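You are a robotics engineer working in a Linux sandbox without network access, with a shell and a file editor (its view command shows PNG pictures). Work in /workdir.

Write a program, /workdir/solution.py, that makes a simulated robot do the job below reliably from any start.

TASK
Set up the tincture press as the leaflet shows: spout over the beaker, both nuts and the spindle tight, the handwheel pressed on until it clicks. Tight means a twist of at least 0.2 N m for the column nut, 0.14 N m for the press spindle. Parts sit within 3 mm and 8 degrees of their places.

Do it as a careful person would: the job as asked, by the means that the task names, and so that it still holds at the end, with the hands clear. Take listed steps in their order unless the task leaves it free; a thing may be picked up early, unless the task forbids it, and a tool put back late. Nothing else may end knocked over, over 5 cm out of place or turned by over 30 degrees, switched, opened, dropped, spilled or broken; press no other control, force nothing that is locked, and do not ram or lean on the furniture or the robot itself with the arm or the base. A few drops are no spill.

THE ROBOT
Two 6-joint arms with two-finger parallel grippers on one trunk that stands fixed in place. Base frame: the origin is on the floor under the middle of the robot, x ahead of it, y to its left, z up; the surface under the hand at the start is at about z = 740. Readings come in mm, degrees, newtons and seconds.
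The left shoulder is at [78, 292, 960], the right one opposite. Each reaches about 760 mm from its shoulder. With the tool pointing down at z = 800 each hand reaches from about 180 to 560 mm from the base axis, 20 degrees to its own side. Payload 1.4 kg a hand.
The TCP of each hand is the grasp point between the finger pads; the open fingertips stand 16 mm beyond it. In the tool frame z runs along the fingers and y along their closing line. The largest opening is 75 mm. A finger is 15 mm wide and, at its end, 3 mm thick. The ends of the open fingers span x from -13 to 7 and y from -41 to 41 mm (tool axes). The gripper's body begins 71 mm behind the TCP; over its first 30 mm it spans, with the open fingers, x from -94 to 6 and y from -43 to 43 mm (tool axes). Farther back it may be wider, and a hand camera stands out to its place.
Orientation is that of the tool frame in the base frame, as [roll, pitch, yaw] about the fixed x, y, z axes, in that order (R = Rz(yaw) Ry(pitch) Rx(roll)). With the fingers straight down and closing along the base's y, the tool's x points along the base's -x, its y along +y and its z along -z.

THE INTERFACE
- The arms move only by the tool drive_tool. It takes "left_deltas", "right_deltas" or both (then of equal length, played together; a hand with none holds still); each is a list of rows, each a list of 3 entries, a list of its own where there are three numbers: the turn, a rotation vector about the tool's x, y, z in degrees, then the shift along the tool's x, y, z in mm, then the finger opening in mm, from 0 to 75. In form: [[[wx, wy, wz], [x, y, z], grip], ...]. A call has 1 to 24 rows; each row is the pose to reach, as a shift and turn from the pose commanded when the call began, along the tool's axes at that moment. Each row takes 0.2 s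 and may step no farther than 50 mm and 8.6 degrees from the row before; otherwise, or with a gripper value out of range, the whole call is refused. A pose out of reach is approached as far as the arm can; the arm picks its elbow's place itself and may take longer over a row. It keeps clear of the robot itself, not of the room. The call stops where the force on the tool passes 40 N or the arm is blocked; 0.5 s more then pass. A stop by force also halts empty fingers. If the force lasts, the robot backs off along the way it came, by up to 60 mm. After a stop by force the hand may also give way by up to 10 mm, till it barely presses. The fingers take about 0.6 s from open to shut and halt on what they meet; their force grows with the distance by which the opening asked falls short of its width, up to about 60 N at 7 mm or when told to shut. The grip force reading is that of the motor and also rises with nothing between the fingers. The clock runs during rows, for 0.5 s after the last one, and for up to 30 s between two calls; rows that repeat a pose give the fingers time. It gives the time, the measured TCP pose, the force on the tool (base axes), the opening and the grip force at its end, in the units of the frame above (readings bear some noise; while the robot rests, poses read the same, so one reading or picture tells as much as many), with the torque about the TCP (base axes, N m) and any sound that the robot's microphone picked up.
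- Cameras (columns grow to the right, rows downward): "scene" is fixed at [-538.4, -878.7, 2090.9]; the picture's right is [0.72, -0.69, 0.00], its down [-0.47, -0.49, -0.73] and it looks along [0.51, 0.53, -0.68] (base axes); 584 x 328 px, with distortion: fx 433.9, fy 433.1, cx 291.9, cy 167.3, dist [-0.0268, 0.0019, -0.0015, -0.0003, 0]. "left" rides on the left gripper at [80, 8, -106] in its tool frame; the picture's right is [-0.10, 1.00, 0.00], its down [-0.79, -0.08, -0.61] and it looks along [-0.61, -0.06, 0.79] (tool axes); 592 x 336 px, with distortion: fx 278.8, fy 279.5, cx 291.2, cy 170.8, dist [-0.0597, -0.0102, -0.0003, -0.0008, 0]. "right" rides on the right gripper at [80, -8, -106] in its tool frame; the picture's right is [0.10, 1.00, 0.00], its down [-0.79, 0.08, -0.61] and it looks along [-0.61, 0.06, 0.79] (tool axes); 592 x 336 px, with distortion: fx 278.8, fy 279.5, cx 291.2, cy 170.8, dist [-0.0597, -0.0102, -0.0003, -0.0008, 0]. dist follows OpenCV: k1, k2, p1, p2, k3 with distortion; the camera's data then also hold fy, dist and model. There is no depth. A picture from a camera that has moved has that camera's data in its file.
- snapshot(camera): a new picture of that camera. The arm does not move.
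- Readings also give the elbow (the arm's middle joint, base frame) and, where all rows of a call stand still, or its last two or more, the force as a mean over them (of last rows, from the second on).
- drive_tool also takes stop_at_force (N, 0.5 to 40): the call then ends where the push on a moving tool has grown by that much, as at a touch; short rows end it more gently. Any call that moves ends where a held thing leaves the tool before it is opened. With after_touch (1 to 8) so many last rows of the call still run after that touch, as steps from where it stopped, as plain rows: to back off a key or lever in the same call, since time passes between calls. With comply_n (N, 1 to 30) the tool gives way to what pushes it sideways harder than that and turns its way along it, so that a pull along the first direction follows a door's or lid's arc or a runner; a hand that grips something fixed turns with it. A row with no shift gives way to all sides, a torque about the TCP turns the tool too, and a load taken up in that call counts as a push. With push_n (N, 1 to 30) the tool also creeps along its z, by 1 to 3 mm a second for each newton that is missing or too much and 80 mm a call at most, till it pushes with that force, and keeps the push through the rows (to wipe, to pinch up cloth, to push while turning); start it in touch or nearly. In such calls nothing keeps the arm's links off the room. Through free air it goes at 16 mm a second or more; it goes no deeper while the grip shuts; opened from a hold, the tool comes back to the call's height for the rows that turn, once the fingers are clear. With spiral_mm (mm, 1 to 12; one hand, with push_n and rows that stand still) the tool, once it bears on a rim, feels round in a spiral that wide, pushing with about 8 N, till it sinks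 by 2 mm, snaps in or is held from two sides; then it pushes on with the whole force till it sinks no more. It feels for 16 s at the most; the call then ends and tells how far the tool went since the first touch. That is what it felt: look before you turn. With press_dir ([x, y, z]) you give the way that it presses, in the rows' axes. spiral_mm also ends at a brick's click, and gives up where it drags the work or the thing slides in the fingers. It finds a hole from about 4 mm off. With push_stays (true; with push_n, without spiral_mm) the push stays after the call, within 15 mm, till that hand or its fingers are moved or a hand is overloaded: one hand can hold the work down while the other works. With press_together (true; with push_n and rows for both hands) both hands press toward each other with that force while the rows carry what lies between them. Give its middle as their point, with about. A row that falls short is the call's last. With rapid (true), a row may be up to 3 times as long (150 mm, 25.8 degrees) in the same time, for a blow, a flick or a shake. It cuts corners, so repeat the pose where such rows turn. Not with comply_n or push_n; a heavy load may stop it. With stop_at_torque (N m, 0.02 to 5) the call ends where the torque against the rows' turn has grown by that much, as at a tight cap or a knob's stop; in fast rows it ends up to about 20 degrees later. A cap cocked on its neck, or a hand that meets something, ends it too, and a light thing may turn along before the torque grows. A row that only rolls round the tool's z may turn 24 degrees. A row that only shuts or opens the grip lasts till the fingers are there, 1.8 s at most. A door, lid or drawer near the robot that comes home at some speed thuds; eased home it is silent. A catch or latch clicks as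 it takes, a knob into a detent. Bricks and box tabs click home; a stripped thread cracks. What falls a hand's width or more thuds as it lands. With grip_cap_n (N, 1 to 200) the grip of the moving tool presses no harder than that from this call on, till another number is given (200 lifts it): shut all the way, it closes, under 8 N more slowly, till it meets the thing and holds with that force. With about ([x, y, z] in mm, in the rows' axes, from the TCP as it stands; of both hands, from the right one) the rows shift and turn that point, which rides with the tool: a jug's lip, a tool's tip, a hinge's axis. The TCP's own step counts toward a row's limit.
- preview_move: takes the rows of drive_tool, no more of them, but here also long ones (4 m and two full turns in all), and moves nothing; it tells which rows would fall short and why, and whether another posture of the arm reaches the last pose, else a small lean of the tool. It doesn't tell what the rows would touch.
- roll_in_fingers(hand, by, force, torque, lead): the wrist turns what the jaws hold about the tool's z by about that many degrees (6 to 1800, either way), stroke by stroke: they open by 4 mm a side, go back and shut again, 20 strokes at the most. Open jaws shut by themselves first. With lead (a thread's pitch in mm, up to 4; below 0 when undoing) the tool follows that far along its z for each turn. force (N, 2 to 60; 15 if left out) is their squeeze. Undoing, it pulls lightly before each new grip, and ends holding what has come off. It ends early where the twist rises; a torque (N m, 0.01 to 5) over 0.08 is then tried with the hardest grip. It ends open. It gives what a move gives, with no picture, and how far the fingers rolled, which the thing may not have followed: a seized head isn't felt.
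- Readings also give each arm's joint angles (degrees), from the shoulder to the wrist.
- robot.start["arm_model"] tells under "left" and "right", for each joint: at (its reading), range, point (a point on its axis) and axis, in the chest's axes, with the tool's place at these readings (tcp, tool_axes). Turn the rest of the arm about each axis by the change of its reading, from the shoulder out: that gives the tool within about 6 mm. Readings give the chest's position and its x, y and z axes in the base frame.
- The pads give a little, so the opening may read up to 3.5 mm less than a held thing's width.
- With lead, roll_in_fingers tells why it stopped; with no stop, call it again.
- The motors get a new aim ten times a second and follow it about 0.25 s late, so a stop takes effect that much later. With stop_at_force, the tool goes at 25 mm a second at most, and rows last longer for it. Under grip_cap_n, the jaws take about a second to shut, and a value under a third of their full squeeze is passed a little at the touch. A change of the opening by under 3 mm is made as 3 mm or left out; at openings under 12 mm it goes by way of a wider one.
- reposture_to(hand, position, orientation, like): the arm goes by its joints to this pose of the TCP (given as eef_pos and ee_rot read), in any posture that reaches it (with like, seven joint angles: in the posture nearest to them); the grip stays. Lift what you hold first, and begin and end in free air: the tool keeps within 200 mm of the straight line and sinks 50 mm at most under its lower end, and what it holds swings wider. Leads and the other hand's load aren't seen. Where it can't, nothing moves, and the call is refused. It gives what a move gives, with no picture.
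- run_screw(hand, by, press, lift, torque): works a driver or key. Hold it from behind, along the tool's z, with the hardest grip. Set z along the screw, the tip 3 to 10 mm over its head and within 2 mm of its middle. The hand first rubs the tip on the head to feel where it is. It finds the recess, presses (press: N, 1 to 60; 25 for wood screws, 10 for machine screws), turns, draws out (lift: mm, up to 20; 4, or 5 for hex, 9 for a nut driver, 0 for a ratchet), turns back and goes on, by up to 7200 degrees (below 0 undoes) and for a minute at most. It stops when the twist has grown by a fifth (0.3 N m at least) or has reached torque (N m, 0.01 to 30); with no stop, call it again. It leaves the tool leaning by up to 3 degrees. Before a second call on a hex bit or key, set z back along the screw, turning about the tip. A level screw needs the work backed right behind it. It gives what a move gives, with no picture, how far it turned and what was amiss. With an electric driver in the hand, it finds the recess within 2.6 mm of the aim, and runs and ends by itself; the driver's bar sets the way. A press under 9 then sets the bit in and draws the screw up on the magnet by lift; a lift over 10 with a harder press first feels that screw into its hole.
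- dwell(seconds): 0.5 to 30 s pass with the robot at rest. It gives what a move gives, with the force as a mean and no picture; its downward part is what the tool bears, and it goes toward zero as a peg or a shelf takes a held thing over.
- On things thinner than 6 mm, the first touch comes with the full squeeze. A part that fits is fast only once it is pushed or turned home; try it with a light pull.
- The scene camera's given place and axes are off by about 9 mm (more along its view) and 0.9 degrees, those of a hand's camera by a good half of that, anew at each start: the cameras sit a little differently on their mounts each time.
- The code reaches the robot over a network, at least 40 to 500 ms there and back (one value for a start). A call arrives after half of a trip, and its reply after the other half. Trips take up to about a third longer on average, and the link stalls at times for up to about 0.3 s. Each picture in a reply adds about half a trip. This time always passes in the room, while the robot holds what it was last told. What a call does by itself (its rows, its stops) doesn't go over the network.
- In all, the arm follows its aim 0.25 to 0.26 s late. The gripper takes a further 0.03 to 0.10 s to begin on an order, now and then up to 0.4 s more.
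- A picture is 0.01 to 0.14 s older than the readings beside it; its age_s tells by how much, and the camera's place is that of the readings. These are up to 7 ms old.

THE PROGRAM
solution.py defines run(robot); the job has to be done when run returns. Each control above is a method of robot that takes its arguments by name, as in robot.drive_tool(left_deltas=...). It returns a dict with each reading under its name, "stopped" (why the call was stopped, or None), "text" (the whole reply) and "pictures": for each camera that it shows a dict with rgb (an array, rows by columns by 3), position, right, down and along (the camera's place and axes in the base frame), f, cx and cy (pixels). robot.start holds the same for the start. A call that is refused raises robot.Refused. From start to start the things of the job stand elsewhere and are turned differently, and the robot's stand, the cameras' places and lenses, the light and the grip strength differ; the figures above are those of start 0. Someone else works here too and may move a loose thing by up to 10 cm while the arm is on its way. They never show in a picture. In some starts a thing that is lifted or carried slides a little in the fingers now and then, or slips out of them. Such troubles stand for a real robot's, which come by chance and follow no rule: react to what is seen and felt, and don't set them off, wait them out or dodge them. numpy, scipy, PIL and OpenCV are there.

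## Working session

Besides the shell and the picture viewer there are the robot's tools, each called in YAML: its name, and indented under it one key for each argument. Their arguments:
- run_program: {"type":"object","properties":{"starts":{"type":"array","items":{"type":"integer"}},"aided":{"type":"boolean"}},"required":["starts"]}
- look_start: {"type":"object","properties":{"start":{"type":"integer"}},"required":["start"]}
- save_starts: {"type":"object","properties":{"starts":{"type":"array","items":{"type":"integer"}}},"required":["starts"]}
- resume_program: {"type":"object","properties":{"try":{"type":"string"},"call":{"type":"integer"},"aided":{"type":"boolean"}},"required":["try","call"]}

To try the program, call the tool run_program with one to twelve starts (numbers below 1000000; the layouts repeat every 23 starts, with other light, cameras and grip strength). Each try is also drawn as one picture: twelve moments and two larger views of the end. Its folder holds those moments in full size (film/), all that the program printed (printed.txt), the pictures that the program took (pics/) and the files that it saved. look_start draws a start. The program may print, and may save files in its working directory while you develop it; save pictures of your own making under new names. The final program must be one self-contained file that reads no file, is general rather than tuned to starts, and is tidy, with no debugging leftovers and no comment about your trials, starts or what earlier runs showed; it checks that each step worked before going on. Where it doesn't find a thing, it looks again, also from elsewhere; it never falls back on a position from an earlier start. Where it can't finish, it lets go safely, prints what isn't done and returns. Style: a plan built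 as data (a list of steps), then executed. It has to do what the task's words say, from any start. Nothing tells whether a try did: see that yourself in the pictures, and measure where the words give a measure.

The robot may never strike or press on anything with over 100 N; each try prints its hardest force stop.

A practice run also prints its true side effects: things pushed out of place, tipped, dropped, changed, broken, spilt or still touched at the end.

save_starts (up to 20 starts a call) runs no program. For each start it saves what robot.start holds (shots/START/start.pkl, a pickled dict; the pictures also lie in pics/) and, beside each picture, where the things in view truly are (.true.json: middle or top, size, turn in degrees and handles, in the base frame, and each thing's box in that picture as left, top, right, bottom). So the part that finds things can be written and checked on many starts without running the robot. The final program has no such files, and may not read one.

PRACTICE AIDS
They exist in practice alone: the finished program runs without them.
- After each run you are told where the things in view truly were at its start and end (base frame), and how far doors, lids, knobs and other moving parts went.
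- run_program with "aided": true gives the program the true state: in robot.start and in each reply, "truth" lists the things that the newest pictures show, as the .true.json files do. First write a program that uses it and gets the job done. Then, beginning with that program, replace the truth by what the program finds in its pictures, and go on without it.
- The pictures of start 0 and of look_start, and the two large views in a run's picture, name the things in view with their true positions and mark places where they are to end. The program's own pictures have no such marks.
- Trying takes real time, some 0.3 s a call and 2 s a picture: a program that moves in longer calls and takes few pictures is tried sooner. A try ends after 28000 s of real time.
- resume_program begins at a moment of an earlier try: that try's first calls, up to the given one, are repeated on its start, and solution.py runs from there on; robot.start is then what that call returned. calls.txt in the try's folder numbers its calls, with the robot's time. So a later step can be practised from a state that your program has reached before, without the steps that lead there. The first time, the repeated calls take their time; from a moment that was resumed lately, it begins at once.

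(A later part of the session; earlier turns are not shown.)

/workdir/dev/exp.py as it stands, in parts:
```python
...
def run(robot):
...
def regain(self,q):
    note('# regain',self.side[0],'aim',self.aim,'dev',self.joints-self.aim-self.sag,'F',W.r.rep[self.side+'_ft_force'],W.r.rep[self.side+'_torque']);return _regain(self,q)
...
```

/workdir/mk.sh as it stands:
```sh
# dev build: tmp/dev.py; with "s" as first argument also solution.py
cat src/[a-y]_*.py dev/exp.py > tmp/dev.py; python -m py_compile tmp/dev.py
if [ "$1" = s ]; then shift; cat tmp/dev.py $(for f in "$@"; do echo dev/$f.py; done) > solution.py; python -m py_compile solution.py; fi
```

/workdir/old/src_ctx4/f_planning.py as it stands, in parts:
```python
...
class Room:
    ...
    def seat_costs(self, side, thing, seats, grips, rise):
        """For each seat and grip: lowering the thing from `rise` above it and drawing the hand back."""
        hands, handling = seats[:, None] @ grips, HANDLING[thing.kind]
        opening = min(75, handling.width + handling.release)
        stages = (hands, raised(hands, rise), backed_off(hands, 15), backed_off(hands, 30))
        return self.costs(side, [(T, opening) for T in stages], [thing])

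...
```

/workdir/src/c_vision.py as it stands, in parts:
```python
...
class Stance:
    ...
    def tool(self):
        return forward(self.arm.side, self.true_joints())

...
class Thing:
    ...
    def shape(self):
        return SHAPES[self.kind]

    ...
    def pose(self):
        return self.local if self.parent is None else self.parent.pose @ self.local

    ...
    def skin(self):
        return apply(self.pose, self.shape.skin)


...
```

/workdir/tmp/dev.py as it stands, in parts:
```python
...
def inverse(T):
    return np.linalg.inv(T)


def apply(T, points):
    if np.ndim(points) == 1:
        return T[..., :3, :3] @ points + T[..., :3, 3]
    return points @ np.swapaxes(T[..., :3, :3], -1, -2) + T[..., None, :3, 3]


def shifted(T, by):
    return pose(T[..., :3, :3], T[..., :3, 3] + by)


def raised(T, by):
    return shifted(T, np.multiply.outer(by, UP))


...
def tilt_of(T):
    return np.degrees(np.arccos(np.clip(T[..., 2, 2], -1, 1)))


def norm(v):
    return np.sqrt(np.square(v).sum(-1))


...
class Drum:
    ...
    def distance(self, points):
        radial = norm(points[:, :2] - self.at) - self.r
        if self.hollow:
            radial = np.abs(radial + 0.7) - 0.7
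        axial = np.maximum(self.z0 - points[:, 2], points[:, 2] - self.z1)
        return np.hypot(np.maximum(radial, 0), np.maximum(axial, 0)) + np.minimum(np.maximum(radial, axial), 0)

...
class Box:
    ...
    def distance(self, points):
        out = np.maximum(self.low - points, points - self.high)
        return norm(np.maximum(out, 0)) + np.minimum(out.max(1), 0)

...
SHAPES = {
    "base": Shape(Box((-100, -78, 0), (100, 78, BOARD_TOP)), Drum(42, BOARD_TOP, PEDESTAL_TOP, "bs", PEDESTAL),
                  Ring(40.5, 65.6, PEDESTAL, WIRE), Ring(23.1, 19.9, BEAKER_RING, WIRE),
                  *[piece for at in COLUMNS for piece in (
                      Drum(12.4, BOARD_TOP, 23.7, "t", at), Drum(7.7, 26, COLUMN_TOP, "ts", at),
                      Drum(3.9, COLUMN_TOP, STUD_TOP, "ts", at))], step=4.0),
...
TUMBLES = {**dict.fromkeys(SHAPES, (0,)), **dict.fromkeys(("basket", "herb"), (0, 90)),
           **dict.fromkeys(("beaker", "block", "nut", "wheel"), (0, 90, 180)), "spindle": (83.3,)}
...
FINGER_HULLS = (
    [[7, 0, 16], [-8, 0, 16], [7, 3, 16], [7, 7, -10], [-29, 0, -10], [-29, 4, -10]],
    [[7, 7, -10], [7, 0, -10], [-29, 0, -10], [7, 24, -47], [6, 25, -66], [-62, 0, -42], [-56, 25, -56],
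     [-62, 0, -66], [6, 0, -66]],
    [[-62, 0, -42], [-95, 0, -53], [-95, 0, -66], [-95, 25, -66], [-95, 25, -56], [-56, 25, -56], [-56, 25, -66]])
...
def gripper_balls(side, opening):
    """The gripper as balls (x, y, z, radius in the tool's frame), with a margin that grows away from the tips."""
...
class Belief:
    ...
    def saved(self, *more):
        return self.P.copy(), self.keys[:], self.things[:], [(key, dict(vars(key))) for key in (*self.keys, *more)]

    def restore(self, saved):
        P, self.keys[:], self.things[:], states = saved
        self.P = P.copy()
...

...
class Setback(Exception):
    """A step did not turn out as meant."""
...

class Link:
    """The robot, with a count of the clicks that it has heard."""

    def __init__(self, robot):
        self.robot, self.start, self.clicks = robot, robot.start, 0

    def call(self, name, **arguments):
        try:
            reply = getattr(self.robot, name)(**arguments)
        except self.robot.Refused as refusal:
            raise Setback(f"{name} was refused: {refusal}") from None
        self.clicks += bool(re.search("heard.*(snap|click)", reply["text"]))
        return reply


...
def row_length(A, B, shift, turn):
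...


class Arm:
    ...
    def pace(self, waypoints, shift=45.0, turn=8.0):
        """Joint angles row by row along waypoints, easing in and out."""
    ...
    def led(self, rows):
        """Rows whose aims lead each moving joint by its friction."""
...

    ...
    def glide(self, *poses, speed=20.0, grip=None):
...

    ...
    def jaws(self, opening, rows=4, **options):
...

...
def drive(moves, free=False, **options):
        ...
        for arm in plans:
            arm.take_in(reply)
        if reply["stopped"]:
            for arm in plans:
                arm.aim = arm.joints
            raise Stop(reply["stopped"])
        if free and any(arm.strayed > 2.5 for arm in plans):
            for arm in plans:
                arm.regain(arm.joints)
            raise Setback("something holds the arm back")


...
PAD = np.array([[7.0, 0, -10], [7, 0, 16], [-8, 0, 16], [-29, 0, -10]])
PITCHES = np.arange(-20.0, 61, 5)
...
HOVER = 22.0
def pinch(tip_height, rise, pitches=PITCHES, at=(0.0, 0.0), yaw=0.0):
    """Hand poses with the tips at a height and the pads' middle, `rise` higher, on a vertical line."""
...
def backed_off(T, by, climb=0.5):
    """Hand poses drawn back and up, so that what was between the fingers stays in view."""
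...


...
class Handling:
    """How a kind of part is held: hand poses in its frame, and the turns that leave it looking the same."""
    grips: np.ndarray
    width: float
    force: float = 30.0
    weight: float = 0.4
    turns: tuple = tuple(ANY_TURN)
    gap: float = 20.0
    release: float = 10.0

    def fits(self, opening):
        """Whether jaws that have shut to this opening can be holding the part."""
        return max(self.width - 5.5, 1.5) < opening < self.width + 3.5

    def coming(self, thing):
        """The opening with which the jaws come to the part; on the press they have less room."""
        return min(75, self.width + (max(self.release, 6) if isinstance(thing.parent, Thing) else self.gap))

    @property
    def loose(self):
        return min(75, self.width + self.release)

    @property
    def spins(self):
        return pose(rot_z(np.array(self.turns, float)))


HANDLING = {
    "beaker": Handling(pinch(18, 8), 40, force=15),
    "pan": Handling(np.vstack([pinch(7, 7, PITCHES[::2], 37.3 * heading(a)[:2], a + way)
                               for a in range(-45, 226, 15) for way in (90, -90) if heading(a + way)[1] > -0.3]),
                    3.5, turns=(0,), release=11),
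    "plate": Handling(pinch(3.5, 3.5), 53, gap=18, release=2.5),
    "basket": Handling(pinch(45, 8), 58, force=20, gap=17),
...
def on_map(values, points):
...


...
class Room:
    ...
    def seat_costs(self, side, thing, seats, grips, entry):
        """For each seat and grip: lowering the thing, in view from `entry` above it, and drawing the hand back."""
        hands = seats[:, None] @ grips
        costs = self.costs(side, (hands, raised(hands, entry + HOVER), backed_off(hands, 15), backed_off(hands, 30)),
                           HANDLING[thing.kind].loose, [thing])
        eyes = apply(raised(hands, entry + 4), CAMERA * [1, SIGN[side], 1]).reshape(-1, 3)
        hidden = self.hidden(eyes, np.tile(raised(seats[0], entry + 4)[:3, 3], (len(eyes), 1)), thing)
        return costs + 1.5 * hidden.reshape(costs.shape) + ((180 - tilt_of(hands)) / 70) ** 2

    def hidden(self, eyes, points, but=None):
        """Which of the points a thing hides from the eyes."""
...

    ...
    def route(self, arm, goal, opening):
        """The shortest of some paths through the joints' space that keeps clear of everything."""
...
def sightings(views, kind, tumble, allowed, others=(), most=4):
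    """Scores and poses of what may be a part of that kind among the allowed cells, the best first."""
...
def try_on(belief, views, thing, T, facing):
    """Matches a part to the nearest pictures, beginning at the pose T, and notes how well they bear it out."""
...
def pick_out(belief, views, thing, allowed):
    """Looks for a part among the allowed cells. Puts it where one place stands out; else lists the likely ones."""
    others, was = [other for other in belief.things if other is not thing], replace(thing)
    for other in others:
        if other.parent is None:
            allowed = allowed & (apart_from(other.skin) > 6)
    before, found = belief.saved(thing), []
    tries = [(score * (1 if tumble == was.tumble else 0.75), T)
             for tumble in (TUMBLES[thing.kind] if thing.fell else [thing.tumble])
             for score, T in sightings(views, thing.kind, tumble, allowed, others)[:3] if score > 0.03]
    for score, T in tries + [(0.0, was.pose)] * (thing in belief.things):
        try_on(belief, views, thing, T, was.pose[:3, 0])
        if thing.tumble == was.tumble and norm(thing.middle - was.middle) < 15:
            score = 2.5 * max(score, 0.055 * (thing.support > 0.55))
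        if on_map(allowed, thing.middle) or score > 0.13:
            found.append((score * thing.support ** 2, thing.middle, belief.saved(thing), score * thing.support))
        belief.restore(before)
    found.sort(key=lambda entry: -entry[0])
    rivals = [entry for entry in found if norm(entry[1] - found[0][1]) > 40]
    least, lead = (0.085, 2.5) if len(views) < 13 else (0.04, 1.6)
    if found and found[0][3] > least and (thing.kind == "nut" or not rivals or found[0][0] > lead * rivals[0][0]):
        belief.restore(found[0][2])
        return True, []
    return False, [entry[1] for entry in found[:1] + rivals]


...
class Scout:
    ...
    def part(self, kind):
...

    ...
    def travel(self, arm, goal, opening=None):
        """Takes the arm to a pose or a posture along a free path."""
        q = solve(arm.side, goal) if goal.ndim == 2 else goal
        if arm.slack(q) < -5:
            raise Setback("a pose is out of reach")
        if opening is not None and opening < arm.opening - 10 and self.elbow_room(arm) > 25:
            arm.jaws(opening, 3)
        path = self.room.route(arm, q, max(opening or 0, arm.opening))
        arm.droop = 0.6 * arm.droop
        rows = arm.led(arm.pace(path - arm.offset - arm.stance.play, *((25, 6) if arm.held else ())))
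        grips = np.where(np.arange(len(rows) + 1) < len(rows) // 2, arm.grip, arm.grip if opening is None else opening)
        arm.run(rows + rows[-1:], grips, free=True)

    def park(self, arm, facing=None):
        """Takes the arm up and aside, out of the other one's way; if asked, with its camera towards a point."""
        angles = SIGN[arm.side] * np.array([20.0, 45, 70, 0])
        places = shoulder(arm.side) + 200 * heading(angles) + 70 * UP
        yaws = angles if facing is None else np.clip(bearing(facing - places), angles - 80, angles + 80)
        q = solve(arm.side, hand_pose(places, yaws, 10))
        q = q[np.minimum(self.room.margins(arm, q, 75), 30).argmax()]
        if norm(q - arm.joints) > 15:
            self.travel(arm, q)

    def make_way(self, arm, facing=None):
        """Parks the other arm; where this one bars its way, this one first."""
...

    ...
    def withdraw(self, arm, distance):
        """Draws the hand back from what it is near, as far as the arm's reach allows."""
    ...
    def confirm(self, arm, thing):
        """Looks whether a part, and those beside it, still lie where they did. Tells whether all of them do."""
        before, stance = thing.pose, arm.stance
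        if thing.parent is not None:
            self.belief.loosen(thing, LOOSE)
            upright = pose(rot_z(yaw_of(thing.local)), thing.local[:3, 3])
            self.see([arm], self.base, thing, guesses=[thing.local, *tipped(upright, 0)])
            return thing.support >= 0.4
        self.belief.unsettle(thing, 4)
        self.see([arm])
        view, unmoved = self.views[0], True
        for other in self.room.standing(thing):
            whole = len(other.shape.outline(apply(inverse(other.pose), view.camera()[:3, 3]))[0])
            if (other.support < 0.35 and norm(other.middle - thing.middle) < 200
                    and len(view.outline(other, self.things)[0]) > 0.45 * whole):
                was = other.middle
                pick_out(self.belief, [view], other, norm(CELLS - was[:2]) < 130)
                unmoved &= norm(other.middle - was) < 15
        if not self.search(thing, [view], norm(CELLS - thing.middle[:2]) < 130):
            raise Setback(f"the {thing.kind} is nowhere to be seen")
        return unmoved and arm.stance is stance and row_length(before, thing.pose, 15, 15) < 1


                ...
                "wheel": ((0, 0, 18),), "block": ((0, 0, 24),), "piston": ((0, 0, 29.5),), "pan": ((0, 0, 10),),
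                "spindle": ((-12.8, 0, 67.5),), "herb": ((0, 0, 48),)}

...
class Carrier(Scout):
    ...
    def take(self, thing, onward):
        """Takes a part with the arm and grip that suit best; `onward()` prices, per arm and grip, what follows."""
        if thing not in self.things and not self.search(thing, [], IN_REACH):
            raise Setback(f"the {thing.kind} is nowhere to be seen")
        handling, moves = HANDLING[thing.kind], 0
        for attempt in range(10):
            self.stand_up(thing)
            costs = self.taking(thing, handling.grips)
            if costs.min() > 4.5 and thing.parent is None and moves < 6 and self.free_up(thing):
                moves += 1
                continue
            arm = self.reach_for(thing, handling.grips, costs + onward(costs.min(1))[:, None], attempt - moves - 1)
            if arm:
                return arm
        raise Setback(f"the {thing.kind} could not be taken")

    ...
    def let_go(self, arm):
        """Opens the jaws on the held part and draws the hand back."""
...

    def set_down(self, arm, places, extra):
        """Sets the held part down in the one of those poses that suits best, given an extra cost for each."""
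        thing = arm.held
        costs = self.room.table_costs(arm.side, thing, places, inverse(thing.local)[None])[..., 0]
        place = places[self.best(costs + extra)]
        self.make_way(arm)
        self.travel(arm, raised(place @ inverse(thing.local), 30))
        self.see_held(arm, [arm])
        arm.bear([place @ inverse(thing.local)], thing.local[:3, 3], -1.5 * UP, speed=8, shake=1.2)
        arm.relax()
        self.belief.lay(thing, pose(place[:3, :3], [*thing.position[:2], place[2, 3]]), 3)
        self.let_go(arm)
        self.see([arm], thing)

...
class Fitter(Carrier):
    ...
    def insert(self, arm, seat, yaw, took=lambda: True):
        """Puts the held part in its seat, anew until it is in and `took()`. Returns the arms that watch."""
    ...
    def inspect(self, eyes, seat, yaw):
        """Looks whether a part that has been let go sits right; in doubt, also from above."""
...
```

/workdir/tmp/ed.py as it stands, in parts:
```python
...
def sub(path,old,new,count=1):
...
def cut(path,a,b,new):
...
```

```bash
cd /workdir; cat tmp/t62.py; cat tmp/t59.py; cat dev/exp.py; grep -h "plate" runs/025_start63/notes.txt | head -40 | cut -c1-200
```

```text
import sys;sys.path.insert(0,'/workdir/dev')
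from ld import *
ims=[]
for run,n,k in(('025_start56',395,'bar'),('025_start56',402,'bar'),('025_start47',847,'spindle'),('025_start47',849,'spindle')):
    w=state(run,n);t=w.part(k);v=w.views[0];print(run,n,t.middle.round(),round(yaw_of(t.pose)),t.support,[(x['centre'],x['yaw']) for x in w.truth if KIND.get(x['name'])==k])
    others=[o for o in w.things if o is not t];sv=w.belief.saved(t);was=t.pose
    for sc,T in sightings([v],k,t.tumble,norm(CELLS-t.middle[:2])<130,others)+[(0,was)]:
        try_on(w.belief,[v],t,T,was[:3,0]);print('  ',round(sc,3),T[:2,3].round(),t.middle.round(),round(bearing(t.pose[:3,2 if k=='spindle' else 0])),round(t.support,2));w.belief.restore(sv)
    r=pick_out(w.belief,[v],t,norm(CELLS-t.middle[:2])<130);print(r);ims.append(overlay(v,w.things,1))
tile(ims,2)
import sys;sys.path.insert(0,'/workdir/dev')
from ld import *
for n in (38,40,74,76,78,92,94):
    w=state('024_start15',n);t=w.part('basket');t0=time.time()
    r=pick_out(w.belief,w.views,t,norm(CELLS-t.middle[:2])<200);print(n,r,t.middle.round(),t.tumble,round(t.support,2),round(time.time()-t0,1))
w=state('024_start14',82);t=w.part('block');w.whim=0
grips=fallen_grips(t.kind,t.tumble)
(places, crowding), (relays, later) = (w.room.stops(t, (), t.tumble - by) for by in (90, 0))
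onward = (w.taking(t, grips, places) + crowding[..., None]).min((1, 2), initial=np.inf)
print(onward.round(1));print(w.taking(t,grips).round(1))


import pickle,traceback,time,os
np.set_printoptions(precision=1,suppress=True,linewidth=250)
KIND={'press base':'base','small beaker':'beaker','drip pan':'pan','drain plate':'plate','press basket':'basket','herb bundle':'herb','press piston':'piston','pressure block':'block','crossbar':'bar','column nut':'nut','press spindle':'spindle','handwheel':'wheel','screw rest':'rest'}
OUT=open('notes.txt','w')
class W: tag='';w=None;r=None;depth=0;keep=True;steps=None;resume=None
def note(*a): print(f'{W.r.n:4d} {W.r.t:4.0f}'+' '*W.depth,*a,file=OUT,flush=True)
class Spy:
    def __init__(s,r): s.r=r;s.start=r.start;s.Refused=r.Refused;s.n=0;s.t=0;s.last=[];s.rep=r.start;s.see(r.start)
    def see(s,rep):
        tr=rep.get('truth') or []
        if isinstance(tr,dict):tr=tr.get('things',[])
        s.last=[t for t in tr if t['name'] in KIND] or s.last
    def __getattr__(s,name):
        def f(**k):
            rep=getattr(s.r,name)(**k);s.n+=1;s.see(rep);s.t=rep.get('time_s',s.t)
            if name!='snapshot':s.rep=rep
            extra=[l for l in rep['text'].split('\n') if l and not l.startswith(('left','right','time_s','chest'))]
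            if extra and name!='snapshot':note('#',name,' | '.join(extra)[:300])
            return rep
        return f
class Pk(pickle.Pickler):
    def persistent_id(s,o):
        if isinstance(o,type) and globals().get(o.__name__) is o:return ('c',o.__name__)
        if isinstance(o,Link):return ('l',o.clicks)
    def reducer_override(s,o):
        if isinstance(o,View):return (object.__new__,(View,),{k:v for k,v in vars(o).items() if k not in('rgb','image','free_depth','edge_maps','stripes')})
        if isinstance(o,np.ndarray) and o.dtype==np.float32 and o.size>30000:return (np.float32,(o.astype(np.float16),))
        return NotImplemented
class Up(pickle.Unpickler):
    def persistent_load(s,p):
        if p[0]=='c':return globals()[p[1]]
        if s.link is not None:s.link.clicks=p[1]
        return s.link
def keep(name):
    if W.keep:
        with open(name,'wb') as f:Pk(f,4).dump(dict(w=W.w,n=W.r.n,truth=W.r.last,tag=W.tag,seats=getattr(W,'seats',None)))
def tell(t):
    c=t.middle if t.kind!='pan' else apply(t.pose,np.array([0,-11.6,11]));tr=sorted([x for x in W.r.last if KIND[x['name']]==t.kind],key=lambda x:norm(x['centre']-c))
    return f'{t.kind} s{t.support:.2f} '+(f"e{(c-tr[0]['centre']).round().astype(int)} z{tr[0]['centre'][2]-740:.0f} t{tilt_of(t.pose):.0f}/{tr[0]['tilt']}"+(f" y{wrap(yaw_of(t.pose)-tr[0]['yaw']):.0f}" if t.kind in('pan','base') else '') if tr else f'{t.middle.round()}')
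def brief(o):
    if isinstance(o,Arm):return o.side[0].upper()
    if isinstance(o,(Thing,Seat)):return o.kind
    if o is None:return '-'
    if isinstance(o,(bool,np.bool_,int,str)):return str(o)
    if isinstance(o,float):return f'{o:.1f}'
    if isinstance(o,Haul):return f'haul c{o.cost:.1f} {brief(o.arm)} pt{o.point} pitch{180-tilt_of(o.hand):.0f} to{o.path[-1][:2,3].round()} way{[t.kind for t in o.in_the_way]}'
    if isinstance(o,np.ndarray) and o.size<=3:return str(o)
    if isinstance(o,np.ndarray) and o.shape==(4,4):return f'{o[:3,3].round()}p{180-tilt_of(o):.0f}'
    if isinstance(o,(list,tuple)) and len(o)<4:return '('+' '.join(map(brief,o))+')'
    return '.'
def traced(cls,name,after=None,before=True):
    f=getattr(cls,name)
    def g(self,*a,**k):
        if before:note(name,*map(brief,a))
        W.depth+=1
        try:r=f(self,*a,**k)
        finally:W.depth-=1
        if after:note('>',name,after(self,r,*a))
        return r
    setattr(cls,name,g)
def rel(w,seat):
    D=inverse(w.place(seat))@seat.thing.pose;return f'rel{D[:3,3]} tilt{tilt_of(D):.1f} yaw{yaw_of(D):.0f} '+tell(seat.thing)
def lagof(a):return f'lag{a.aim+a.sag-a.joints}'
_look=Arm.look
def look(self):
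    v=_look(self);v.n=W.r.n;return v
Arm.look=look
_see=Scout.see
def see(self,arms,*wanted,**k):
    r=_see(self,arms,*wanted,**k);keep(f's{W.r.n:04d}.pkl');note('see',*[a.side[0] for a in arms],*[tell(t) for t in dict.fromkeys(wanted)]);return r
Scout.see=see
traced(Scout,'survey',lambda w,r:[a.offset for a in w.arms].__repr__().replace('array','')+' '+'; '.join(tell(t) for t in w.things))
traced(Scout,'search',lambda w,r,t,*a:f'{r} '+tell(t));traced(Scout,'examine');traced(Scout,'confirm',lambda w,r,a,t:f'{r} '+tell(t),False)
traced(Carrier,'grasp',lambda w,r,a,t,*g:f'{r} local{t.local[:3,3]} open{a.opening} pitch{180-tilt_of(a.pose):.0f} '+tell(t))
for n in 'take','set_down','put_aside','draw_near','free_up','let_go':traced(Carrier,n)
traced(Carrier,'plan_haul',lambda w,r,*a:brief(r),False);traced(Carrier,'drag',lambda w,r,a,t,*x:tell(t)+f' at{t.middle.round()} yaw{yaw_of(t.pose):.0f}')
traced(Fitter,'insert',lambda w,r,a,s,*x:f'reach{reach_of(a.side,s.thing.position):.0f} pitch{180-tilt_of(a.pose):.0f}')
traced(Fitter,'touch_down',lambda w,r,a,e,s,*x:rel(w,s),False);traced(Fitter,'ease_down',lambda w,r,a,e,s,*x:f'{r} '+rel(w,s)+' '+lagof(a),False)
_turn=Fitter.turn
def turn(self,arm,*a,**k):
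    r=_turn(self,arm,*a,**k);W.tq=W.r.rep[arm.side+'_torque'];return r
Fitter.turn=turn
traced(Fitter,'stack',lambda w,r,s:rel(w,s),False)
traced(Fitter,'stroke',lambda w,r,a,s,T,g,f,l:f'{f-r:.0f}/{f-l:.0f} T{W.tq} '+rel(w,s),False);traced(Fitter,'recover');traced(Fitter,'start_thread')
def succeeds(action,*arguments):
    try:action(*arguments)
    except Setback as e:
        note('SETBACK',e,[f.name for f in traceback.extract_tb(e.__traceback__) if f.name not in('g','succeeds')]);return False
    except Exception:
        note('SETBACK EXC',traceback.format_exc());return False
    return True
_carry=carry_out
def carry_out(fitter,step):
    W.w=fitter;k=W.plan.index(step)
    if W.steps is not None and k not in W.steps:return True
    W.tag=next((a.kind for a in step.arguments if isinstance(a,Seat)),step.action.__name__);keep(f'step{k:02d}.pkl');note('STEP',k,step.says);ok=_carry(fitter,step);note('DONE' if ok else 'FAILED',k,W.tag);return ok
_plan=make_plan
def make_plan():
    W.plan=_plan();W.seats=[s.arguments[0] for s in W.plan if s.arguments and isinstance(s.arguments[0],Seat)];return W.plan
_run=run
def run(robot):
    W.r=Spy(robot)
    try:
        if W.resume is None:_run(W.r)
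        else:
            u=Up(open(W.resume,'rb'));u.link=Link(W.r);d=u.load();W.r.n=d['n'];make_plan()
            for s,o in zip(W.seats,d['seats']):s.thing=o.thing
            all(carry_out(d['w'],s) or not s.needed for s in W.plan[int(W.resume[-6:-4]):])
    except Exception:note(traceback.format_exc());print('EXC')
    note('END cpu',round(time.process_time()))
_regain=Arm.regain
def regain(self,q):
    note('# regain',self.side[0],'aim',self.aim,'dev',self.joints-self.aim-self.sag,'F',W.r.rep[self.side+'_ft_force'],W.r.rep[self.side+'_torque']);return _regain(self,q)
Arm.regain=regain
  26   69 > survey [([ 1. , -0.6, -0.6,  0.8,  1. , -1.9]), ([ 0.3,  2.2, -3. ,  4.7,  1.9, -1.5])] block s0.00 e[ 0 -3  0] z12 t0/0; plate s0.00 e[-4 -3  0] z5 t0/0; herb s0.00 e[ 0 -3  0] z24 t0/0; 
 261  549 STEP 4 lay the drain plate on the pan's pin
 261  549  take plate .
 264  562    search plate (.) .
 264  562    > search True plate s0.70 e[-5 -4  0] z5 t0/0
 264  562   > confirm True plate s0.70 e[-5 -4  0] z5 t0/0
 264  562   grasp L plate [ 0. -0.  0.]p180 [-3.  0. 20.]p5
 266  564    see l plate s0.60 e[-5 -4  0] z5 t0/0
 270  574    see l plate s0.61 e[-5 -4  0] z5 t0/0
 273  580    see l plate s0.63 e[-4 -4  1] z46 t3/1
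 273  580   > grasp True local[ 0.2  0.9 21.2] open51.1 pitch5 plate s0.63 e[-4 -4  1] z46 t3/1
 273  580  insert L plate 82.5
 277  589   see l r base s0.82 e[-1 -5  1] z102 t0/0 y-1 pan s0.73 e[-1 -5  1] z73 t1/0 y-1 plate s0.86 e[ 0 -4 -1] z105 t1/3
 280  595    see l r base s0.82 e[-1 -5  1] z102 t0/0 y-1 pan s0.81 e[-1 -5  1] z73 t1/0 y-1 plate s0.71 e[-1 -5 -1] z84 t0/3
 285  607    see l r base s0.84 e[-1 -5  1] z102 t0/0 y-1 pan s0.74 e[-1 -5  1] z73 t1/0 y-1 plate s0.78 e[-1 -5 -1] z87 t1/4
 288  612    see l r base s0.87 e[-1 -5  1] z102 t0/0 y-1 pan s0.77 e[-1 -5  1] z73 t1/0 y-1 plate s0.71 e[-1 -5  0] z86 t1/4
 291  617    see l r base s0.83 e[-1 -5  1] z102 t0/0 y-1 pan s0.79 e[-1 -5  1] z73 t1/0 y-1 plate s0.72 e[ 0 -5 -1] z85 t1/3
 294  620    see l r base s0.84 e[-1 -5  1] z102 t0/0 y-1 pan s0.83 e[-1 -5  1] z73 t1/0 y-1 plate s0.81 e[ 0 -4  0] z73 t1/3
 294  620   > touch_down rel[-0.3  0.   1.2] tilt0.7 yaw82 plate s0.81 e[ 0 -4  0] z73 t1/3
 297  625    see l r base s0.82 e[-1 -5  1] z102 t0/0 y-1 pan s0.74 e[-1 -5  1] z73 t1/0 y-1 plate s0.82 e[-1 -5 -1] z71 t1/2
 297  625   > ease_down True rel[-0.3  0.1 -1.3] tilt0.8 yaw83 plate s0.82 e[-1 -5 -1] z71 t1/2 lag[-0.1  0.3  1.5 -0.7  0.3 -0.1]
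 305  639 > stack rel[-0. -0.  0.] tilt0.0 yaw83 plate s0.86 e[ -4  54 -65] z136 t0/11
 305  639 DONE 4 plate
 305  639 STEP 5 stand the basket round the plate
```

```bash
cd /workdir; cat > tmp/t63.py <<'E'
import sys;sys.path.insert(0,'/workdir/dev')
from ld import *
g=HANDLING['plate'].grips
pan=SHAPES['pan']
for p,G in zip(PITCHES,g):
    out=[]
    for dx in (-2,0,2):
        H=raised(shifted(G,np.array([dx,0,0.])),3)
        b=gripper_balls('left',55);pts=apply(H,b[:,:3]);
        hull=np.array(FINGER_HULLS[0],float)+[0,27.3,0]
        pp=apply(H,np.vstack([np.linspace(a,c,60) for a,c in itertools.combinations(hull,2)]))
        out.append(round(36.7-norm(pp[pp[:,2]<22][:,:2]).max(),1))
    print(p,out,round((pan.distance(pts)-b[:,3]).min(),1))
E
python tmp/t63.py; grep -h "grasp True.*plate" runs/02[15]_start*/notes.txt | sed 's/.*local//' | cut -c1-60
```

```text
-20.0 [np.float64(-3.7), np.float64(-5.0), np.float64(-6.4)] 0.0
-15.0 [np.float64(-1.9), np.float64(-3.2), np.float64(-4.5)] 0.2
-10.0 [np.float64(0.2), np.float64(-1.0), np.float64(-2.2)] 0.8
-5.0 [np.float64(1.8), np.float64(0.7), np.float64(-0.4)] 1.6
0.0 [np.float64(2.2), np.float64(1.8), np.float64(0.7)] 2.6
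5.0 [np.float64(2.1), np.float64(2.7), np.float64(2.1)] 3.2
10.0 [np.float64(1.9), np.float64(2.5), np.float64(3.1)] 3.6
15.0 [np.float64(1.5), np.float64(2.2), np.float64(2.8)] 3.2
20.0 [np.float64(1.6), np.float64(2.3), np.float64(2.8)] 3.2
25.0 [np.float64(1.6), np.float64(2.2), np.float64(2.8)] 3.2
30.0 [np.float64(1.2), np.float64(1.9), np.float64(2.5)] 3.0
35.0 [np.float64(0.7), np.float64(1.4), np.float64(2.1)] 2.0
40.0 [np.float64(-0.1), np.float64(0.7), np.float64(1.4)] 0.9
45.0 [np.float64(-1.1), np.float64(-0.3), np.float64(0.5)] 0.1
50.0 [np.float64(-2.5), np.float64(-1.5), np.float64(-0.6)] -0.1
55.0 [np.float64(-4.0), np.float64(-3.0), np.float64(-2.0)] -0.3
60.0 [np.float64(-4.2), np.float64(-3.1), np.float64(-2.1)] -0.4
[ 0.9  1.2 21.5] open51.3 pitch15 plate s0.72 e[ 5  4 -1] z5
[ 0.6  1.1 22. ] open51.1 pitch5 plate s0.64 e[3 4 1] z49 t3
[ 4.6 -1.6 22.5] open51.9 pitch24 plate s0.76 e[ 6 -1  1] z4
[ 2.   1.2 21.3] open51.2 pitch14 plate s0.68 e[-1  0  1] z4
[ 2.1  1.6 18.7] open51.5 pitch4 plate s0.59 e[-3  5  0] z49
[ 7.7 -0.8 17.7] open50.9 pitch44 plate s0.86 e[-1  3  3] z4
[-1.5  1.1 19.9] open51.6 pitch6 plate s0.65 e[ 7 -4  1] z48
[ 9.9  0.6 19.2] open51.7 pitch39 plate s0.72 e[ 3 -1  2] z4
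[-1.2  0.6 21.1] open51.3 pitch3 plate s0.50 e[-2 -1 -1] z12
[ 0.6 -0.1 20.5] open51.8 pitch5 plate s0.60 e[ 8 -1 -1] z56
[-0.3  0.8 20.6] open51.8 pitch5 plate s0.61 e[1 2 1] z51 t4
[ 7.9  0.2 17.7] open51.8 pitch45 plate s0.84 e[13 -1  3] z4
[ 0.7 -0.7 20.5] open51.5 pitch15 plate s0.65 e[ 1 -1  0] z5
[-0.3 -0.1 23.3] open51.5 pitch5 plate s0.56 e[-5 -5  0] z51
[ 2.5  0.4 22. ] open51.5 pitch20 plate s0.57 e[-5  2  1] z5
[-5.8  0.6 22.6] open51.2 pitch21 plate s0.70 e[-2 -2  2] z5
[-1.5  0.6 19.9] open51.7 pitch4 plate s0.51 e[2 3 0] z52 t2
[ 1.9 -0.8 22.7] open51.2 pitch10 plate s0.44 e[1 0 0] z55 t
[-0.6  0.4 22. ] open51.3 pitch4 plate s0.50 e[-6  8  0] z49
[-2.7 -0.4 18.6] open51.5 pitch5 plate s0.51 e[ 1 -4  0] z51
[ 2.7  0.1 21.1] open51.7 pitch10 plate s0.65 e[ 0 -6  1] z5
[ 8.   0.  16.1] open51.5 pitch44 plate s0.83 e[ 4 -1  0] z4
[ 0.3  0.  23. ] open51.5 pitch10 plate s0.66 e[ 1 -1  0] z5
[ 2.4  0.6 20.4] open51.0 pitch10 plate s0.65 e[3 1 0] z52 t
[ 2.8  0.2 21.7] open51.5 pitch10 plate s0.56 e[10  0  0] z5
[ 1.9 -0.8 20.3] open51.3 pitch10 plate s0.57 e[4 2 0] z53 t
[ 0.2  0.9 21.2] open51.1 pitch5 plate s0.63 e[-4 -4  1] z46
[ 6.5  0.2 19.9] open51.7 pitch29 plate s0.69 e[-9  2  2] z4
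[ 2.3 -0.2 21.8] open51.6 pitch19 plate s0.63 e[7 1 0] z48 t
[-0.5  0.4 21.1] open51.1 pitch10 plate s0.53 e[ 7 -3 -1] z5
[ 1.3  0.5 21.2] open51.4 pitch6 plate s0.63 e[11 -4  0] z54
```

```bash
cd /workdir/tmp; cat > e24.py <<'E'
from ed import *
# plate release
sub('f_','''    release: float = 10.0

''','''    release: float = 10.0
    lean: tuple = (0.0, 70.0)  # the hand's pitch that suits the seat best, and the leeway

''')
sub('f_','"plate": Handling(pinch(3.5, 3.5), 53, gap=18, release=2.5),','"plate": Handling(pinch(4, 3.5), 53, gap=18, release=2, lean=(17, 12)),')
sub('f_','''        hands = seats[:, None] @ grips
        costs = self.costs(side, (hands, raised(hands, entry + HOVER), backed_off(hands, 15), backed_off(hands, 30)),
                           HANDLING[thing.kind].loose, [thing])''','''        hands, handling = seats[:, None] @ grips, HANDLING[thing.kind]
        costs = self.costs(side, (hands, raised(hands, entry + HOVER), backed_off(hands, 15), backed_off(hands, 30)),
                           handling.loose, [thing])''')
sub('f_','''        return costs + 1.5 * hidden.reshape(costs.shape) + ((180 - tilt_of(hands)) / 70) ** 2''','''        pitch, leeway = handling.lean
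        return costs + 1.5 * hidden.reshape(costs.shape) + ((180 - tilt_of(hands) - pitch) / leeway) ** 2''')
sub('i_','''    def set_down(self, arm, places, extra):''','''    def slip_off(self, arm):
        """Lets go where the fingers have hardly any room: they open by a crack and close again above the part."""
        top, crack = arm.held.skin[:, 2].max(), arm.opening + 3.2
        arm.glide(raised(arm.pose, 2), speed=4)
        arm.held = None
        for _ in range(3):
            arm.jaws(crack, 3)
            arm.glide(raised(arm.pose, max(3, top + 3 - apply(arm.pose, PAD)[:, 2].min())), speed=4)
            arm.jaws(crack - 12, 3)
            if arm.opening < crack - 9:
                break
        else:
            arm.jaws(crack, 3)
        self.withdraw(arm, 30)

    def set_down(self, arm, places, extra):''')
sub('j_','''        self.let_go(arm)
        self.inspect(eyes, seat, yaw)''','''        (self.slip_off if HANDLING[seat.kind].release < 3 and not arm.empty else self.let_go)(arm)
        self.inspect(eyes, seat, yaw)''')
# herb
sub('i_','''                "spindle": ((-12.8, 0, 67.5),), "herb": ((0, 0, 48),)}''','''                "spindle": ((-12.8, 0, 67.5),)}''')
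sub('i_','''        handling, moves = HANDLING[thing.kind], 0
        for attempt in range(10):''','''        handling, moves = HANDLING[thing.kind], 0
        thing.fell |= self.whim > 0.9
        for attempt in range(10):''')
# pick_out
cut('g_','    before, found = belief.saved(thing), []','    least, lead = ','''    before, fits, size = belief.saved(thing), [], max(thing.shape.radius, 25)
    tries = [(score, T) for tumble in (TUMBLES[thing.kind] if thing.fell else [thing.tumble])
             for score, T in sightings(views, thing.kind, tumble, allowed, others)[:3] if score > 0.03]
    for score, T in tries + [(0.0, was.pose)] * (thing in belief.things):
        try_on(belief, views, thing, T, was.pose[:3, 0])
        if thing.tumble == was.tumble and norm(thing.middle - was.middle) < 15:
            score = 2.5 * max(score, 0.055 * (thing.support > 0.55))
        if on_map(allowed, thing.middle) or score > 0.13:
            fits.append((score, replace(thing), belief.saved(thing)))
        belief.restore(before)
    found = []
    for _, fit, state in fits:
        score = max(score for score, other, _ in fits if norm(other.middle - fit.middle) < size)
        score *= 1.15 if row_length(was.pose, fit.pose, 15, 15) < 1 else 1 if fit.tumble == was.tumble else 0.75
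        found.append((score * fit.support ** 2, fit.middle, state, score * fit.support))
    found.sort(key=lambda entry: -entry[0])
    rivals = [entry for entry in found if norm(entry[1] - found[0][1]) > max(40, size)]
''')
sub('h_','''        before, stance = thing.pose, arm.stance
''','''        before, stance = thing.pose, arm.stance
''')
sub('h_','''        return unmoved and arm.stance is stance and row_length(before, thing.pose, 15, 15) < 1''','''        unmoved &= row_length(before, thing.pose, 15, 15) < 1
        if unmoved and arm.stance is not stance:
            self.make_way(arm)
            self.travel(arm, thing.pose @ inverse(before) @ stance.tool(), stance.opening)
        return unmoved''')
# strays
sub('e_','''                arm.regain(arm.joints)
            raise Setback("something holds the arm back")''','''                arm.regain(arm.joints)
            raise Strayed("something holds the arm back")''')
sub('e_','''class Link:''','''class Strayed(Setback):
    """The arm has not followed its path."""


class Link:''')
cut('h_','        path = self.room.route(arm, q, max(opening or 0, arm.opening))','    def park(','''        for patient in (True, True, False):
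            path = self.room.route(arm, q, max(opening or 0, arm.opening))
            arm.droop = 0.6 * arm.droop
            rows = arm.led(arm.pace(path - arm.offset - arm.stance.play, *((25, 6) if arm.held else ())))
            grips = np.where(np.arange(len(rows) + 1) < len(rows) // 2, arm.grip, arm.grip if opening is None else opening)
            with contextlib.suppress(Strayed if patient else ()):
                return arm.run(rows + rows[-1:], grips, free=True)

''')
E
python e24.py; cd ..; sh mk.sh; grep -n "class Thing" -A45 src/c_vision.py | head -70; grep -n "class Stance" -A25 src/c_vision.py
```

```text
54:class Thing:
55-    """A part. `local` is its pose on its parent: the table (None), another thing, or an arm."""
56-    kind: str
57-    local: np.ndarray
58-    parent: object = None
59-    support: float = 0.0  # the share of its outline that the last pictures bore out
60-    fell: bool = False
61-
62-    def nudge(self, step):
63-        self.local = self.local @ pose(p=self.shape.middle) @ screw_motion(step) @ pose(p=-self.shape.middle)
64-
65-    @property
66-    def shape(self):
67-        return SHAPES[self.kind]
68-
69-    @property
70-    def pose(self):
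71-        return self.local if self.parent is None else self.parent.pose @ self.local
72-
73-    @property
74-    def tumble(self):
75-        return min(TUMBLES[self.kind], key=lambda tumble: abs(tumble - tilt_of(self.pose)))
76-
77-    @property
78-    def position(self):
79-        return self.pose[:3, 3]
80-
81-    @property
82-    def middle(self):
83-        return apply(self.pose, self.shape.middle)
84-
85-    @property
86-    def skin(self):
87-        return apply(self.pose, self.shape.skin)
88-
89-
90-class View:
91-    """A picture from a hand's camera."""
92-
93-    def __init__(self, picture, stance):
94-        self.stance, self.arm, self.rgb = stance, stance.arm, picture["rgb"]
95-        self.image = cv2.GaussianBlur(self.rgb.astype(np.float32), (0, 0), 0.6)
96-        self.focal = np.array([picture["f"], picture.get("fy", picture["f"])])
97-        self.centre = np.array([picture["cx"], picture["cy"]])
98-        self.lens = picture.get("dist", [0.0] * 5)
99-        self.size = np.array(self.rgb.shape[1::-1])
17:class Stance:
18-    """An arm at rest: its joints as read, and by how much they truly differ just now."""
19-    arm: object
20-    joints: np.ndarray
21-    opening: float
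22-    play: np.ndarray = field(default_factory=lambda: np.zeros(6))
23-
24-    def nudge(self, step):
25-        self.play = self.play + step
26-
27-    def true_joints(self):
28-        return self.joints + self.arm.offset + self.play
29-
30-    def tool(self):
31-        return forward(self.arm.side, self.true_joints())
32-
33-    def hulls(self):
34-        """Convex pieces of the arm's links and of its hand, in the base frame."""
35-        points, axes, tool = chain(self.arm.side, self.true_joints())
36-        cube = grid(*[(-1.0, 1.0)] * 3)
37-        links = [np.vstack([a + cube * r, b + cube * r]) for a, b, r in zip(points[1:4], points[2:5], (56, 44, 36))]
38-        links.append(np.vstack(wrist_motor(self.arm.side, points, axes)[:, None] + cube * 26))
39-        own = gripper_hulls(self.arm.side, self.opening) + [grid([-76, -12], [-32, 32], [-190, -90]),
40-                                                            grid([-20, 98], [-22, 22], [-136, -100])]
41-        return links, [apply(tool, hull) for hull in own]
42-
```

```bash
cd /workdir; cat src/d_belief.py
```

```text
# ---------------------------------------------------------------- what is known, and how well

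PLAY = np.array([0.22, 0.2, 0.25, 0.3, 0.35, 0.25])
# The spread of a part's pose on the press, when it has just been let go and when it is known to sit in its seat.
LOOSE, SEATED = (1.5, 1.5, 1.5, 2, 2, 2), (0.8, 0.8, 1, 0.4, 0.4, 2)


def doubt_on_table(T, size):
    """The spread of a part's pose T, in mm and degrees along its own axes, where it lies on the table."""
    return size * np.array([0.1, 1, 1, 1, 0.1, 0.1] if on_its_side(tilt_of(T)) else [1, 1, 0.01, 0.01, 0.01, 0.8])


def offset_prior(side):
    """The joints' true angles differ from the readings in ways that turn the hand more than they shift it."""
    q = np.array([0.0, 16, 82, 82, 90, 0])
    J = twists(side, q, forward(side, q)[:3, 3]) / np.array([3, 3, 3, 2, 1.7, 3])[:, None]
    return inverse(J.T @ J)


def frame_twists(T, origin, about):
    """Per mm and degree along a frame's own axes: the shift of a point riding on it, and its turn."""
    R = T[:3, :3]
    return np.block([[R, np.radians(np.cross(R.T, about - origin)).T], [0 * R, R]])


class Belief:
    """A Kalman filter over the arms' errors and the things' poses, with six unknowns for each."""

    def __init__(self):
        self.keys, self.P, self.things = [], np.zeros((0, 0)), []

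    def block(self, key):
        first = 6 * self.keys.index(key)
        return slice(first, first + 6)

    def reset(self, key, spread):
        """Starts afresh on a key, with a covariance or six standard deviations."""
        self.forget(key)
        self.keys.append(key)
        self.P = block_diag(self.P, spread if np.ndim(spread) == 2 else np.diag(np.square(spread)))

    def forget(self, key):
        if key in self.keys:
            self.P = np.delete(np.delete(self.P, self.block(key), 0), self.block(key), 1)
            self.keys.remove(key)

    def loosen(self, key, spread, kept=1.0):
        block = self.block(key)
        self.P[block] *= kept
        self.P[:, block] *= kept
        self.P[block, block] += np.diag(np.square(spread))

    def follow(self, old, new):
        """The play in an arm's joints changes as it moves."""
        moved = norm(new.joints - old.joints)
        kept = math.exp(-moved / 60) * (1 - 0.3 * min(moved, 1))
        new.play = old.play * kept
        self.keys[self.keys.index(old)] = new
        self.loosen(new, PLAY * math.sqrt(1 - kept ** 2), kept)

    def put(self, thing, parent, local, spread):
        thing.parent, thing.local = parent, local
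        self.reset(thing, spread)
        if thing not in self.things:
            self.things.append(thing)

    def lay(self, thing, T, doubt):
        self.put(thing, None, T, doubt_on_table(T, doubt))

    def unsettle(self, thing, doubt):
        self.loosen(thing, doubt_on_table(thing.pose, doubt))

    @contextlib.contextmanager
    def recalling(self, views):
        """Lets pictures be used that were taken from earlier stances."""
        earlier = {view.stance for view in views} - set(self.keys)
        for stance in earlier:
            self.reset(stance, PLAY)
        yield
        for stance in earlier:
            self.forget(stance)

    def saved(self, *more):
        return self.P.copy(), self.keys[:], self.things[:], [(key, dict(vars(key))) for key in (*self.keys, *more)]

    def restore(self, saved):
        P, self.keys[:], self.things[:], states = saved
        self.P = P.copy()
        for key, state in states:
            vars(key).update(state)

    def nudge(self, step):
        for key, part in zip(self.keys, step.reshape(-1, 6)):
            key.nudge(part)

    def influence(self, owner, about):
        """How each unknown shifts and turns a thing, a view or a stance at a point."""
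        M = np.zeros((6, len(self.P)))
        if isinstance(owner, Thing):
            M[:, self.block(owner)] = frame_twists(owner.pose, owner.middle, about)
            M += self.influence(getattr(owner.parent, "stance", owner.parent), about)
        elif isinstance(owner, View):
            M[:, self.block(owner.arm.mount)] = frame_twists(owner.camera(), owner.camera()[:3, 3], about)
            M += self.influence(owner.stance, about)
        elif owner is not None:
            M[:, self.block(owner)] = M[:, self.block(owner.arm)] = twists(owner.arm.side, owner.true_joints(), about)
        return M

    def relation(self, view, thing):
        return self.influence(thing, thing.middle) - self.influence(view, thing.middle)

    def seek(self, view, thing, budget):
        """Scores and changes of the unknowns that bring the thing's outline near edges, each in another way."""
        points, directions, looks = view.outline(thing, self.things)
        if len(points) < 14:
            return
        T, every, M = thing.pose, 1 + len(points) // 130, self.relation(view, thing)
        world = apply(T, points[::every])
        uv, normals, moves = view.linearise(inverse(view.camera()), world, directions[::every] @ T[:3, :3].T)
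        moves = np.concatenate([moves, np.radians(np.cross((world - thing.middle)[..., None], moves, axis=1))], 1)
        root = np.linalg.cholesky(M @ self.P @ M.T + np.diag([0.3, 0.3, 0.3, 0.01, 0.01, 0.01]))
        _, sizes, axes = np.linalg.svd(np.einsum("nik,nk->ni", moves, normals) @ root, full_matrices=False)
        reach, step = 3.5 * sizes / math.sqrt(len(uv)), 1.0
        while np.prod(1 + 2 * np.floor(reach / step)) > budget:
            step *= 1.1
        trials = grid(*[span(3.5, 3.5 * step / r) for r in reach + 1e-9])
        trials = trials[norm(trials) < 4.5]
        motions = (trials @ axes @ root.T).astype(np.float32)
        shifts = np.tensordot(motions, moves.astype(np.float32), (1, 1))
        blur = 1.0 if step < 1.7 else 2.0
        score = view.edge_score(uv.astype(np.float32) + shifts, normals, looks[::every], blur).mean(1)
        score *= 1 - 0.012 * np.square(trials).sum(1)
        for _ in range(3):
            k = score.argmax()
            if score[k] > 0:
                yield score[k], self.P @ M.T @ np.linalg.solve(root @ root.T, motions[k])
            score[norm((trials - trials[k]) * reach) < 12] = 0

    def refine(self, view, thing, x):
        """Applies a change of the unknowns and improves on it. Tells which share of the outline then meets edges."""
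        self.nudge(x)
        for k, reach in enumerate((3, 3, 2, 2)):
            if k in (0, 2):
                outline = view.outline(thing, self.things)
            if len(outline[0]) < 8:
                return 0.0
            H, b, met = self.evidence(view, thing, *outline, reach)
            M = self.relation(view, thing)
            gain = self.P @ M.T @ inverse(np.eye(6) + H @ M @ self.P @ M.T)
            step = gain @ (b + H @ M @ x) - x
            self.nudge(step)
            x = x + step
        P = self.P - gain @ H @ M @ self.P
        self.P = (P + P.T) / 2
        return met / max(len(outline[0]), 24)

    def match(self, view, thing, needed=0.4, guesses=None, tries=3):
        """Lays the thing's outline on a picture's edges. Keeps the result where enough of it is met; tells how much."""
        before, starts = self.saved(), []
        for thing.local in [thing.local] if guesses is None else guesses:
            starts += [(*start, thing.local) for start in self.seek(view, thing, 12000 if guesses is None else 3000)]
        starts.sort(key=lambda start: -start[0])
        best, after = 0.0, before
        for score, x, local in starts[:tries]:
            if best < 0.62 and score > 0.7 * starts[0][0]:
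                self.restore(before)
                thing.local = local
                support = self.refine(view, thing, x)
                if support > 1.25 * best:
                    best, after = support, self.saved()
        self.restore(after if best >= needed else before)
        return best

    def choose(self, views, thing, cases):
        """Of some cases, each a weight, guesses at a thing's pose and their spread, keeps the one that shows best."""
        before, results = self.saved(), []
        for weight, guesses, spread in cases:
            self.put(thing, thing.parent, guesses[0], spread)
            supports = [0.0]
            for view in views:
                supports.append(self.match(view, thing, 0.4, guesses if guesses[1:] and max(supports) < 0.4 else None))
            thing.support = max(supports)
            if thing.kind == "pan" and thing.support >= 0.4:
                self.find_spout(views, thing, 25)
            results.append((weight * sum(supports), self.saved()))
            self.restore(before)
        self.restore(max(results, key=lambda result: result[0])[1])

    def find_spout(self, views, pan, reach, likely=0.0):
        """Turns the pan to where the pictures show its spout; where they don't, to the likeliest hidden place."""
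        turns = span(reach, 1.0)
        points, directions, _ = SPOUT.outline(None)
        T = pan.pose @ pose(rot_z(turns))
        points, directions = apply(T, points).reshape(-1, 3), (directions @ T[:, :3, :3].swapaxes(1, 2)).reshape(-1, 3)
        score = -4 * np.tanh(np.abs(wrap(turns - likely)) / 15) - np.abs(wrap(turns - likely)) / 200
        for view in views:
            uv, normals, moves = view.linearise(inverse(view.camera()), points, directions)
            merit = (view.edge_score(uv, normals, EDGE, 1.0) - 0.12) * view.in_sight(points, self.things)
            score += merit.reshape(len(turns), -1).sum(1) * min(norm(moves).mean(), 1.5) ** 2
        pan.local = pan.local @ pose(rot_z(turns[score.argmax()]))
        turn, block = np.r_[np.radians(np.cross(UP, pan.shape.middle)), UP], self.block(pan)
        self.P[block, block] += 2 * np.outer(turn, turn)
        return score.max()

    def let_slip(self, thing, amount=1.0):
        """A held thing may have slid, mostly up or down, and swung between the pads."""
        B = inverse(frame_twists(thing.local, apply(thing.local, thing.shape.middle), np.zeros(3)))
        up, block = np.r_[thing.parent.pose[2, :3], 0, 0, 0], self.block(thing)
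        spread = np.diag(np.square([0.25, 0.1, 0.25, 0.3, 1.5, 0.3])) + 0.3 * np.outer(up, up)
        self.P[block, block] += amount ** 2 * B @ spread @ B.T

    @staticmethod
    def evidence(view, thing, points, directions, looks, reach):
        """What a picture's edges say about a shift and turn of the thing, allowing for flaws of its model."""
        T, about, camera = thing.pose, thing.middle, view.camera()
        world = apply(T, points)
        uv, normals, moves = view.linearise(inverse(camera), world, directions @ T[:3, :3].T)
        shift, clear = view.find_edges(uv, normals, looks, reach)
        slope = np.einsum("nik,nk->ni", moves, normals)
        J = np.c_[slope, np.radians(np.cross(world - about, slope))]
        weight = clear / (1 + (shift / (0.3 * reach)) ** 2) * 3 / math.sqrt(1 + len(points) / 60)
        H, b = J.T @ (J * weight[:, None]), J.T @ (weight * shift)
        sight = about - camera[:3, 3]
        blur = 0.1 + 0.0004 * norm(sight)
        flaws = block_diag(blur ** 2 * np.eye(3) + np.outer(sight, sight) * (0.4 / thing.shape.radius) ** 2,
                           (40 * blur / thing.shape.radius) ** 2 * np.eye(3))
        damping = inverse(np.eye(6) + H @ flaws)
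        return damping @ H, damping @ b, np.count_nonzero((clear > 0.2) & (np.abs(shift) < 1.2))
```

```bash
cd /workdir; sed -i "s/('025_start47',849,'spindle'))/('025_start47',849,'spindle'),('025_start47',851,'spindle'))/; s/print(r);ims/print(r,t.middle.round(),round(bearing(t.pose[:3,2 if k=='spindle' else 0])),round(t.support,2));ims/" tmp/t62.py; python tmp/t62.py; python tmp/t59.py
```

```text
025_start56 395 [ 609. -325.  751.] -84 0.91875 [([607.0, -323.0, 751.0], -83.0)]
   0.377 [ 602. -250.] [ 601. -251.  751.] -84 0.55
   0 [ 609. -325.] [ 609. -325.  751.] -84 0.91
(True, []) [ 609. -325.  751.] -84 0.91
025_start56 402 [ 613. -327.  751.] -84 0.93125 [([607.0, -323.0, 751.0], -83.0)]
   0.494 [ 606. -266.] [ 606. -269.  751.] -84 0.59
   0 [ 613. -327.] [ 612. -327.  751.] -84 0.94
(True, []) [ 612. -327.  751.] -84 0.94
025_start47 847 [ 423. -362.  751.] 10 0.4049586776859504 [([428.0, -358.0, 751.0], -172.0)]
   0.14 [ 440. -349.] [ 402. -373.  750.] -171 0.62
   0 [ 381. -368.] [ 423. -362.  751.] 8 0.4
(True, []) [ 402. -373.  750.] -171 0.62
025_start47 849 [ 402. -373.  750.] -170 0.28289473684210525 [([428.0, -358.0, 751.0], -172.0)]
   0.161 [ 380. -364.] [ 423. -362.  750.] 6 0.62
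   0.027 [ 495. -345.] [ 455. -354.  750.] -165 0.41
   0 [ 444. -367.] [ 421. -368.  748.] 178 0.48
(True, []) [ 423. -362.  750.] 6 0.62
025_start47 851 [ 423. -362.  750.] 5 0.45901639344262296 [([428.0, -358.0, 751.0], -172.0)]
   0.156 [ 459. -345.] [ 416. -371.  751.] -173 0.57
   0 [ 381. -366.] [ 423. -358.  750.] 8 0.43
(True, []) [ 416. -371.  751.] -173 0.57
38 (True, []) [451. 316. 769.] 90 0.8 0.5
40 (True, []) [450. 319. 769.] 90 0.78 0.5
74 (True, []) [449. 321. 769.] 90 0.55 0.3
76 (True, []) [448. 320. 768.] 90 0.85 0.4
78 (True, []) [449. 320. 768.] 90 0.92 0.5
92 (True, []) [448. 320. 769.] 90 0.65 0.4
94 (True, []) [447. 320. 768.] 90 0.81 0.5
[[inf inf inf inf inf inf inf inf 0.3 inf inf inf inf inf inf inf inf inf inf inf inf inf inf inf inf inf inf inf inf inf inf inf 0.3 0.3 0.2 0.2 inf inf inf inf inf inf inf inf inf inf inf inf]
 [inf inf inf inf inf inf inf inf 2.1 inf inf inf inf inf inf inf inf inf inf inf inf inf inf inf inf inf inf inf inf inf inf inf 1.6 0.9 0.6 0.4 inf inf inf inf inf inf inf inf inf inf inf inf]]
[[[inf inf 0.9 0.4 0.2 0.1 0.5 0.7 inf inf inf inf 0.4 0.3 0.2 0.2 0.1 0.1 inf inf inf inf inf inf inf inf 0.9 0.3 0.2 0.1 0.6 0.8 inf inf inf inf 0.4 0.3 0.2 0.2 0.1 0.1 inf inf inf inf inf inf]]

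 [[inf inf inf inf inf inf inf inf inf inf inf inf inf inf inf inf inf inf inf inf inf inf inf inf inf inf inf inf inf inf inf inf inf inf inf inf inf inf inf inf inf inf inf inf inf inf inf inf]]]
```

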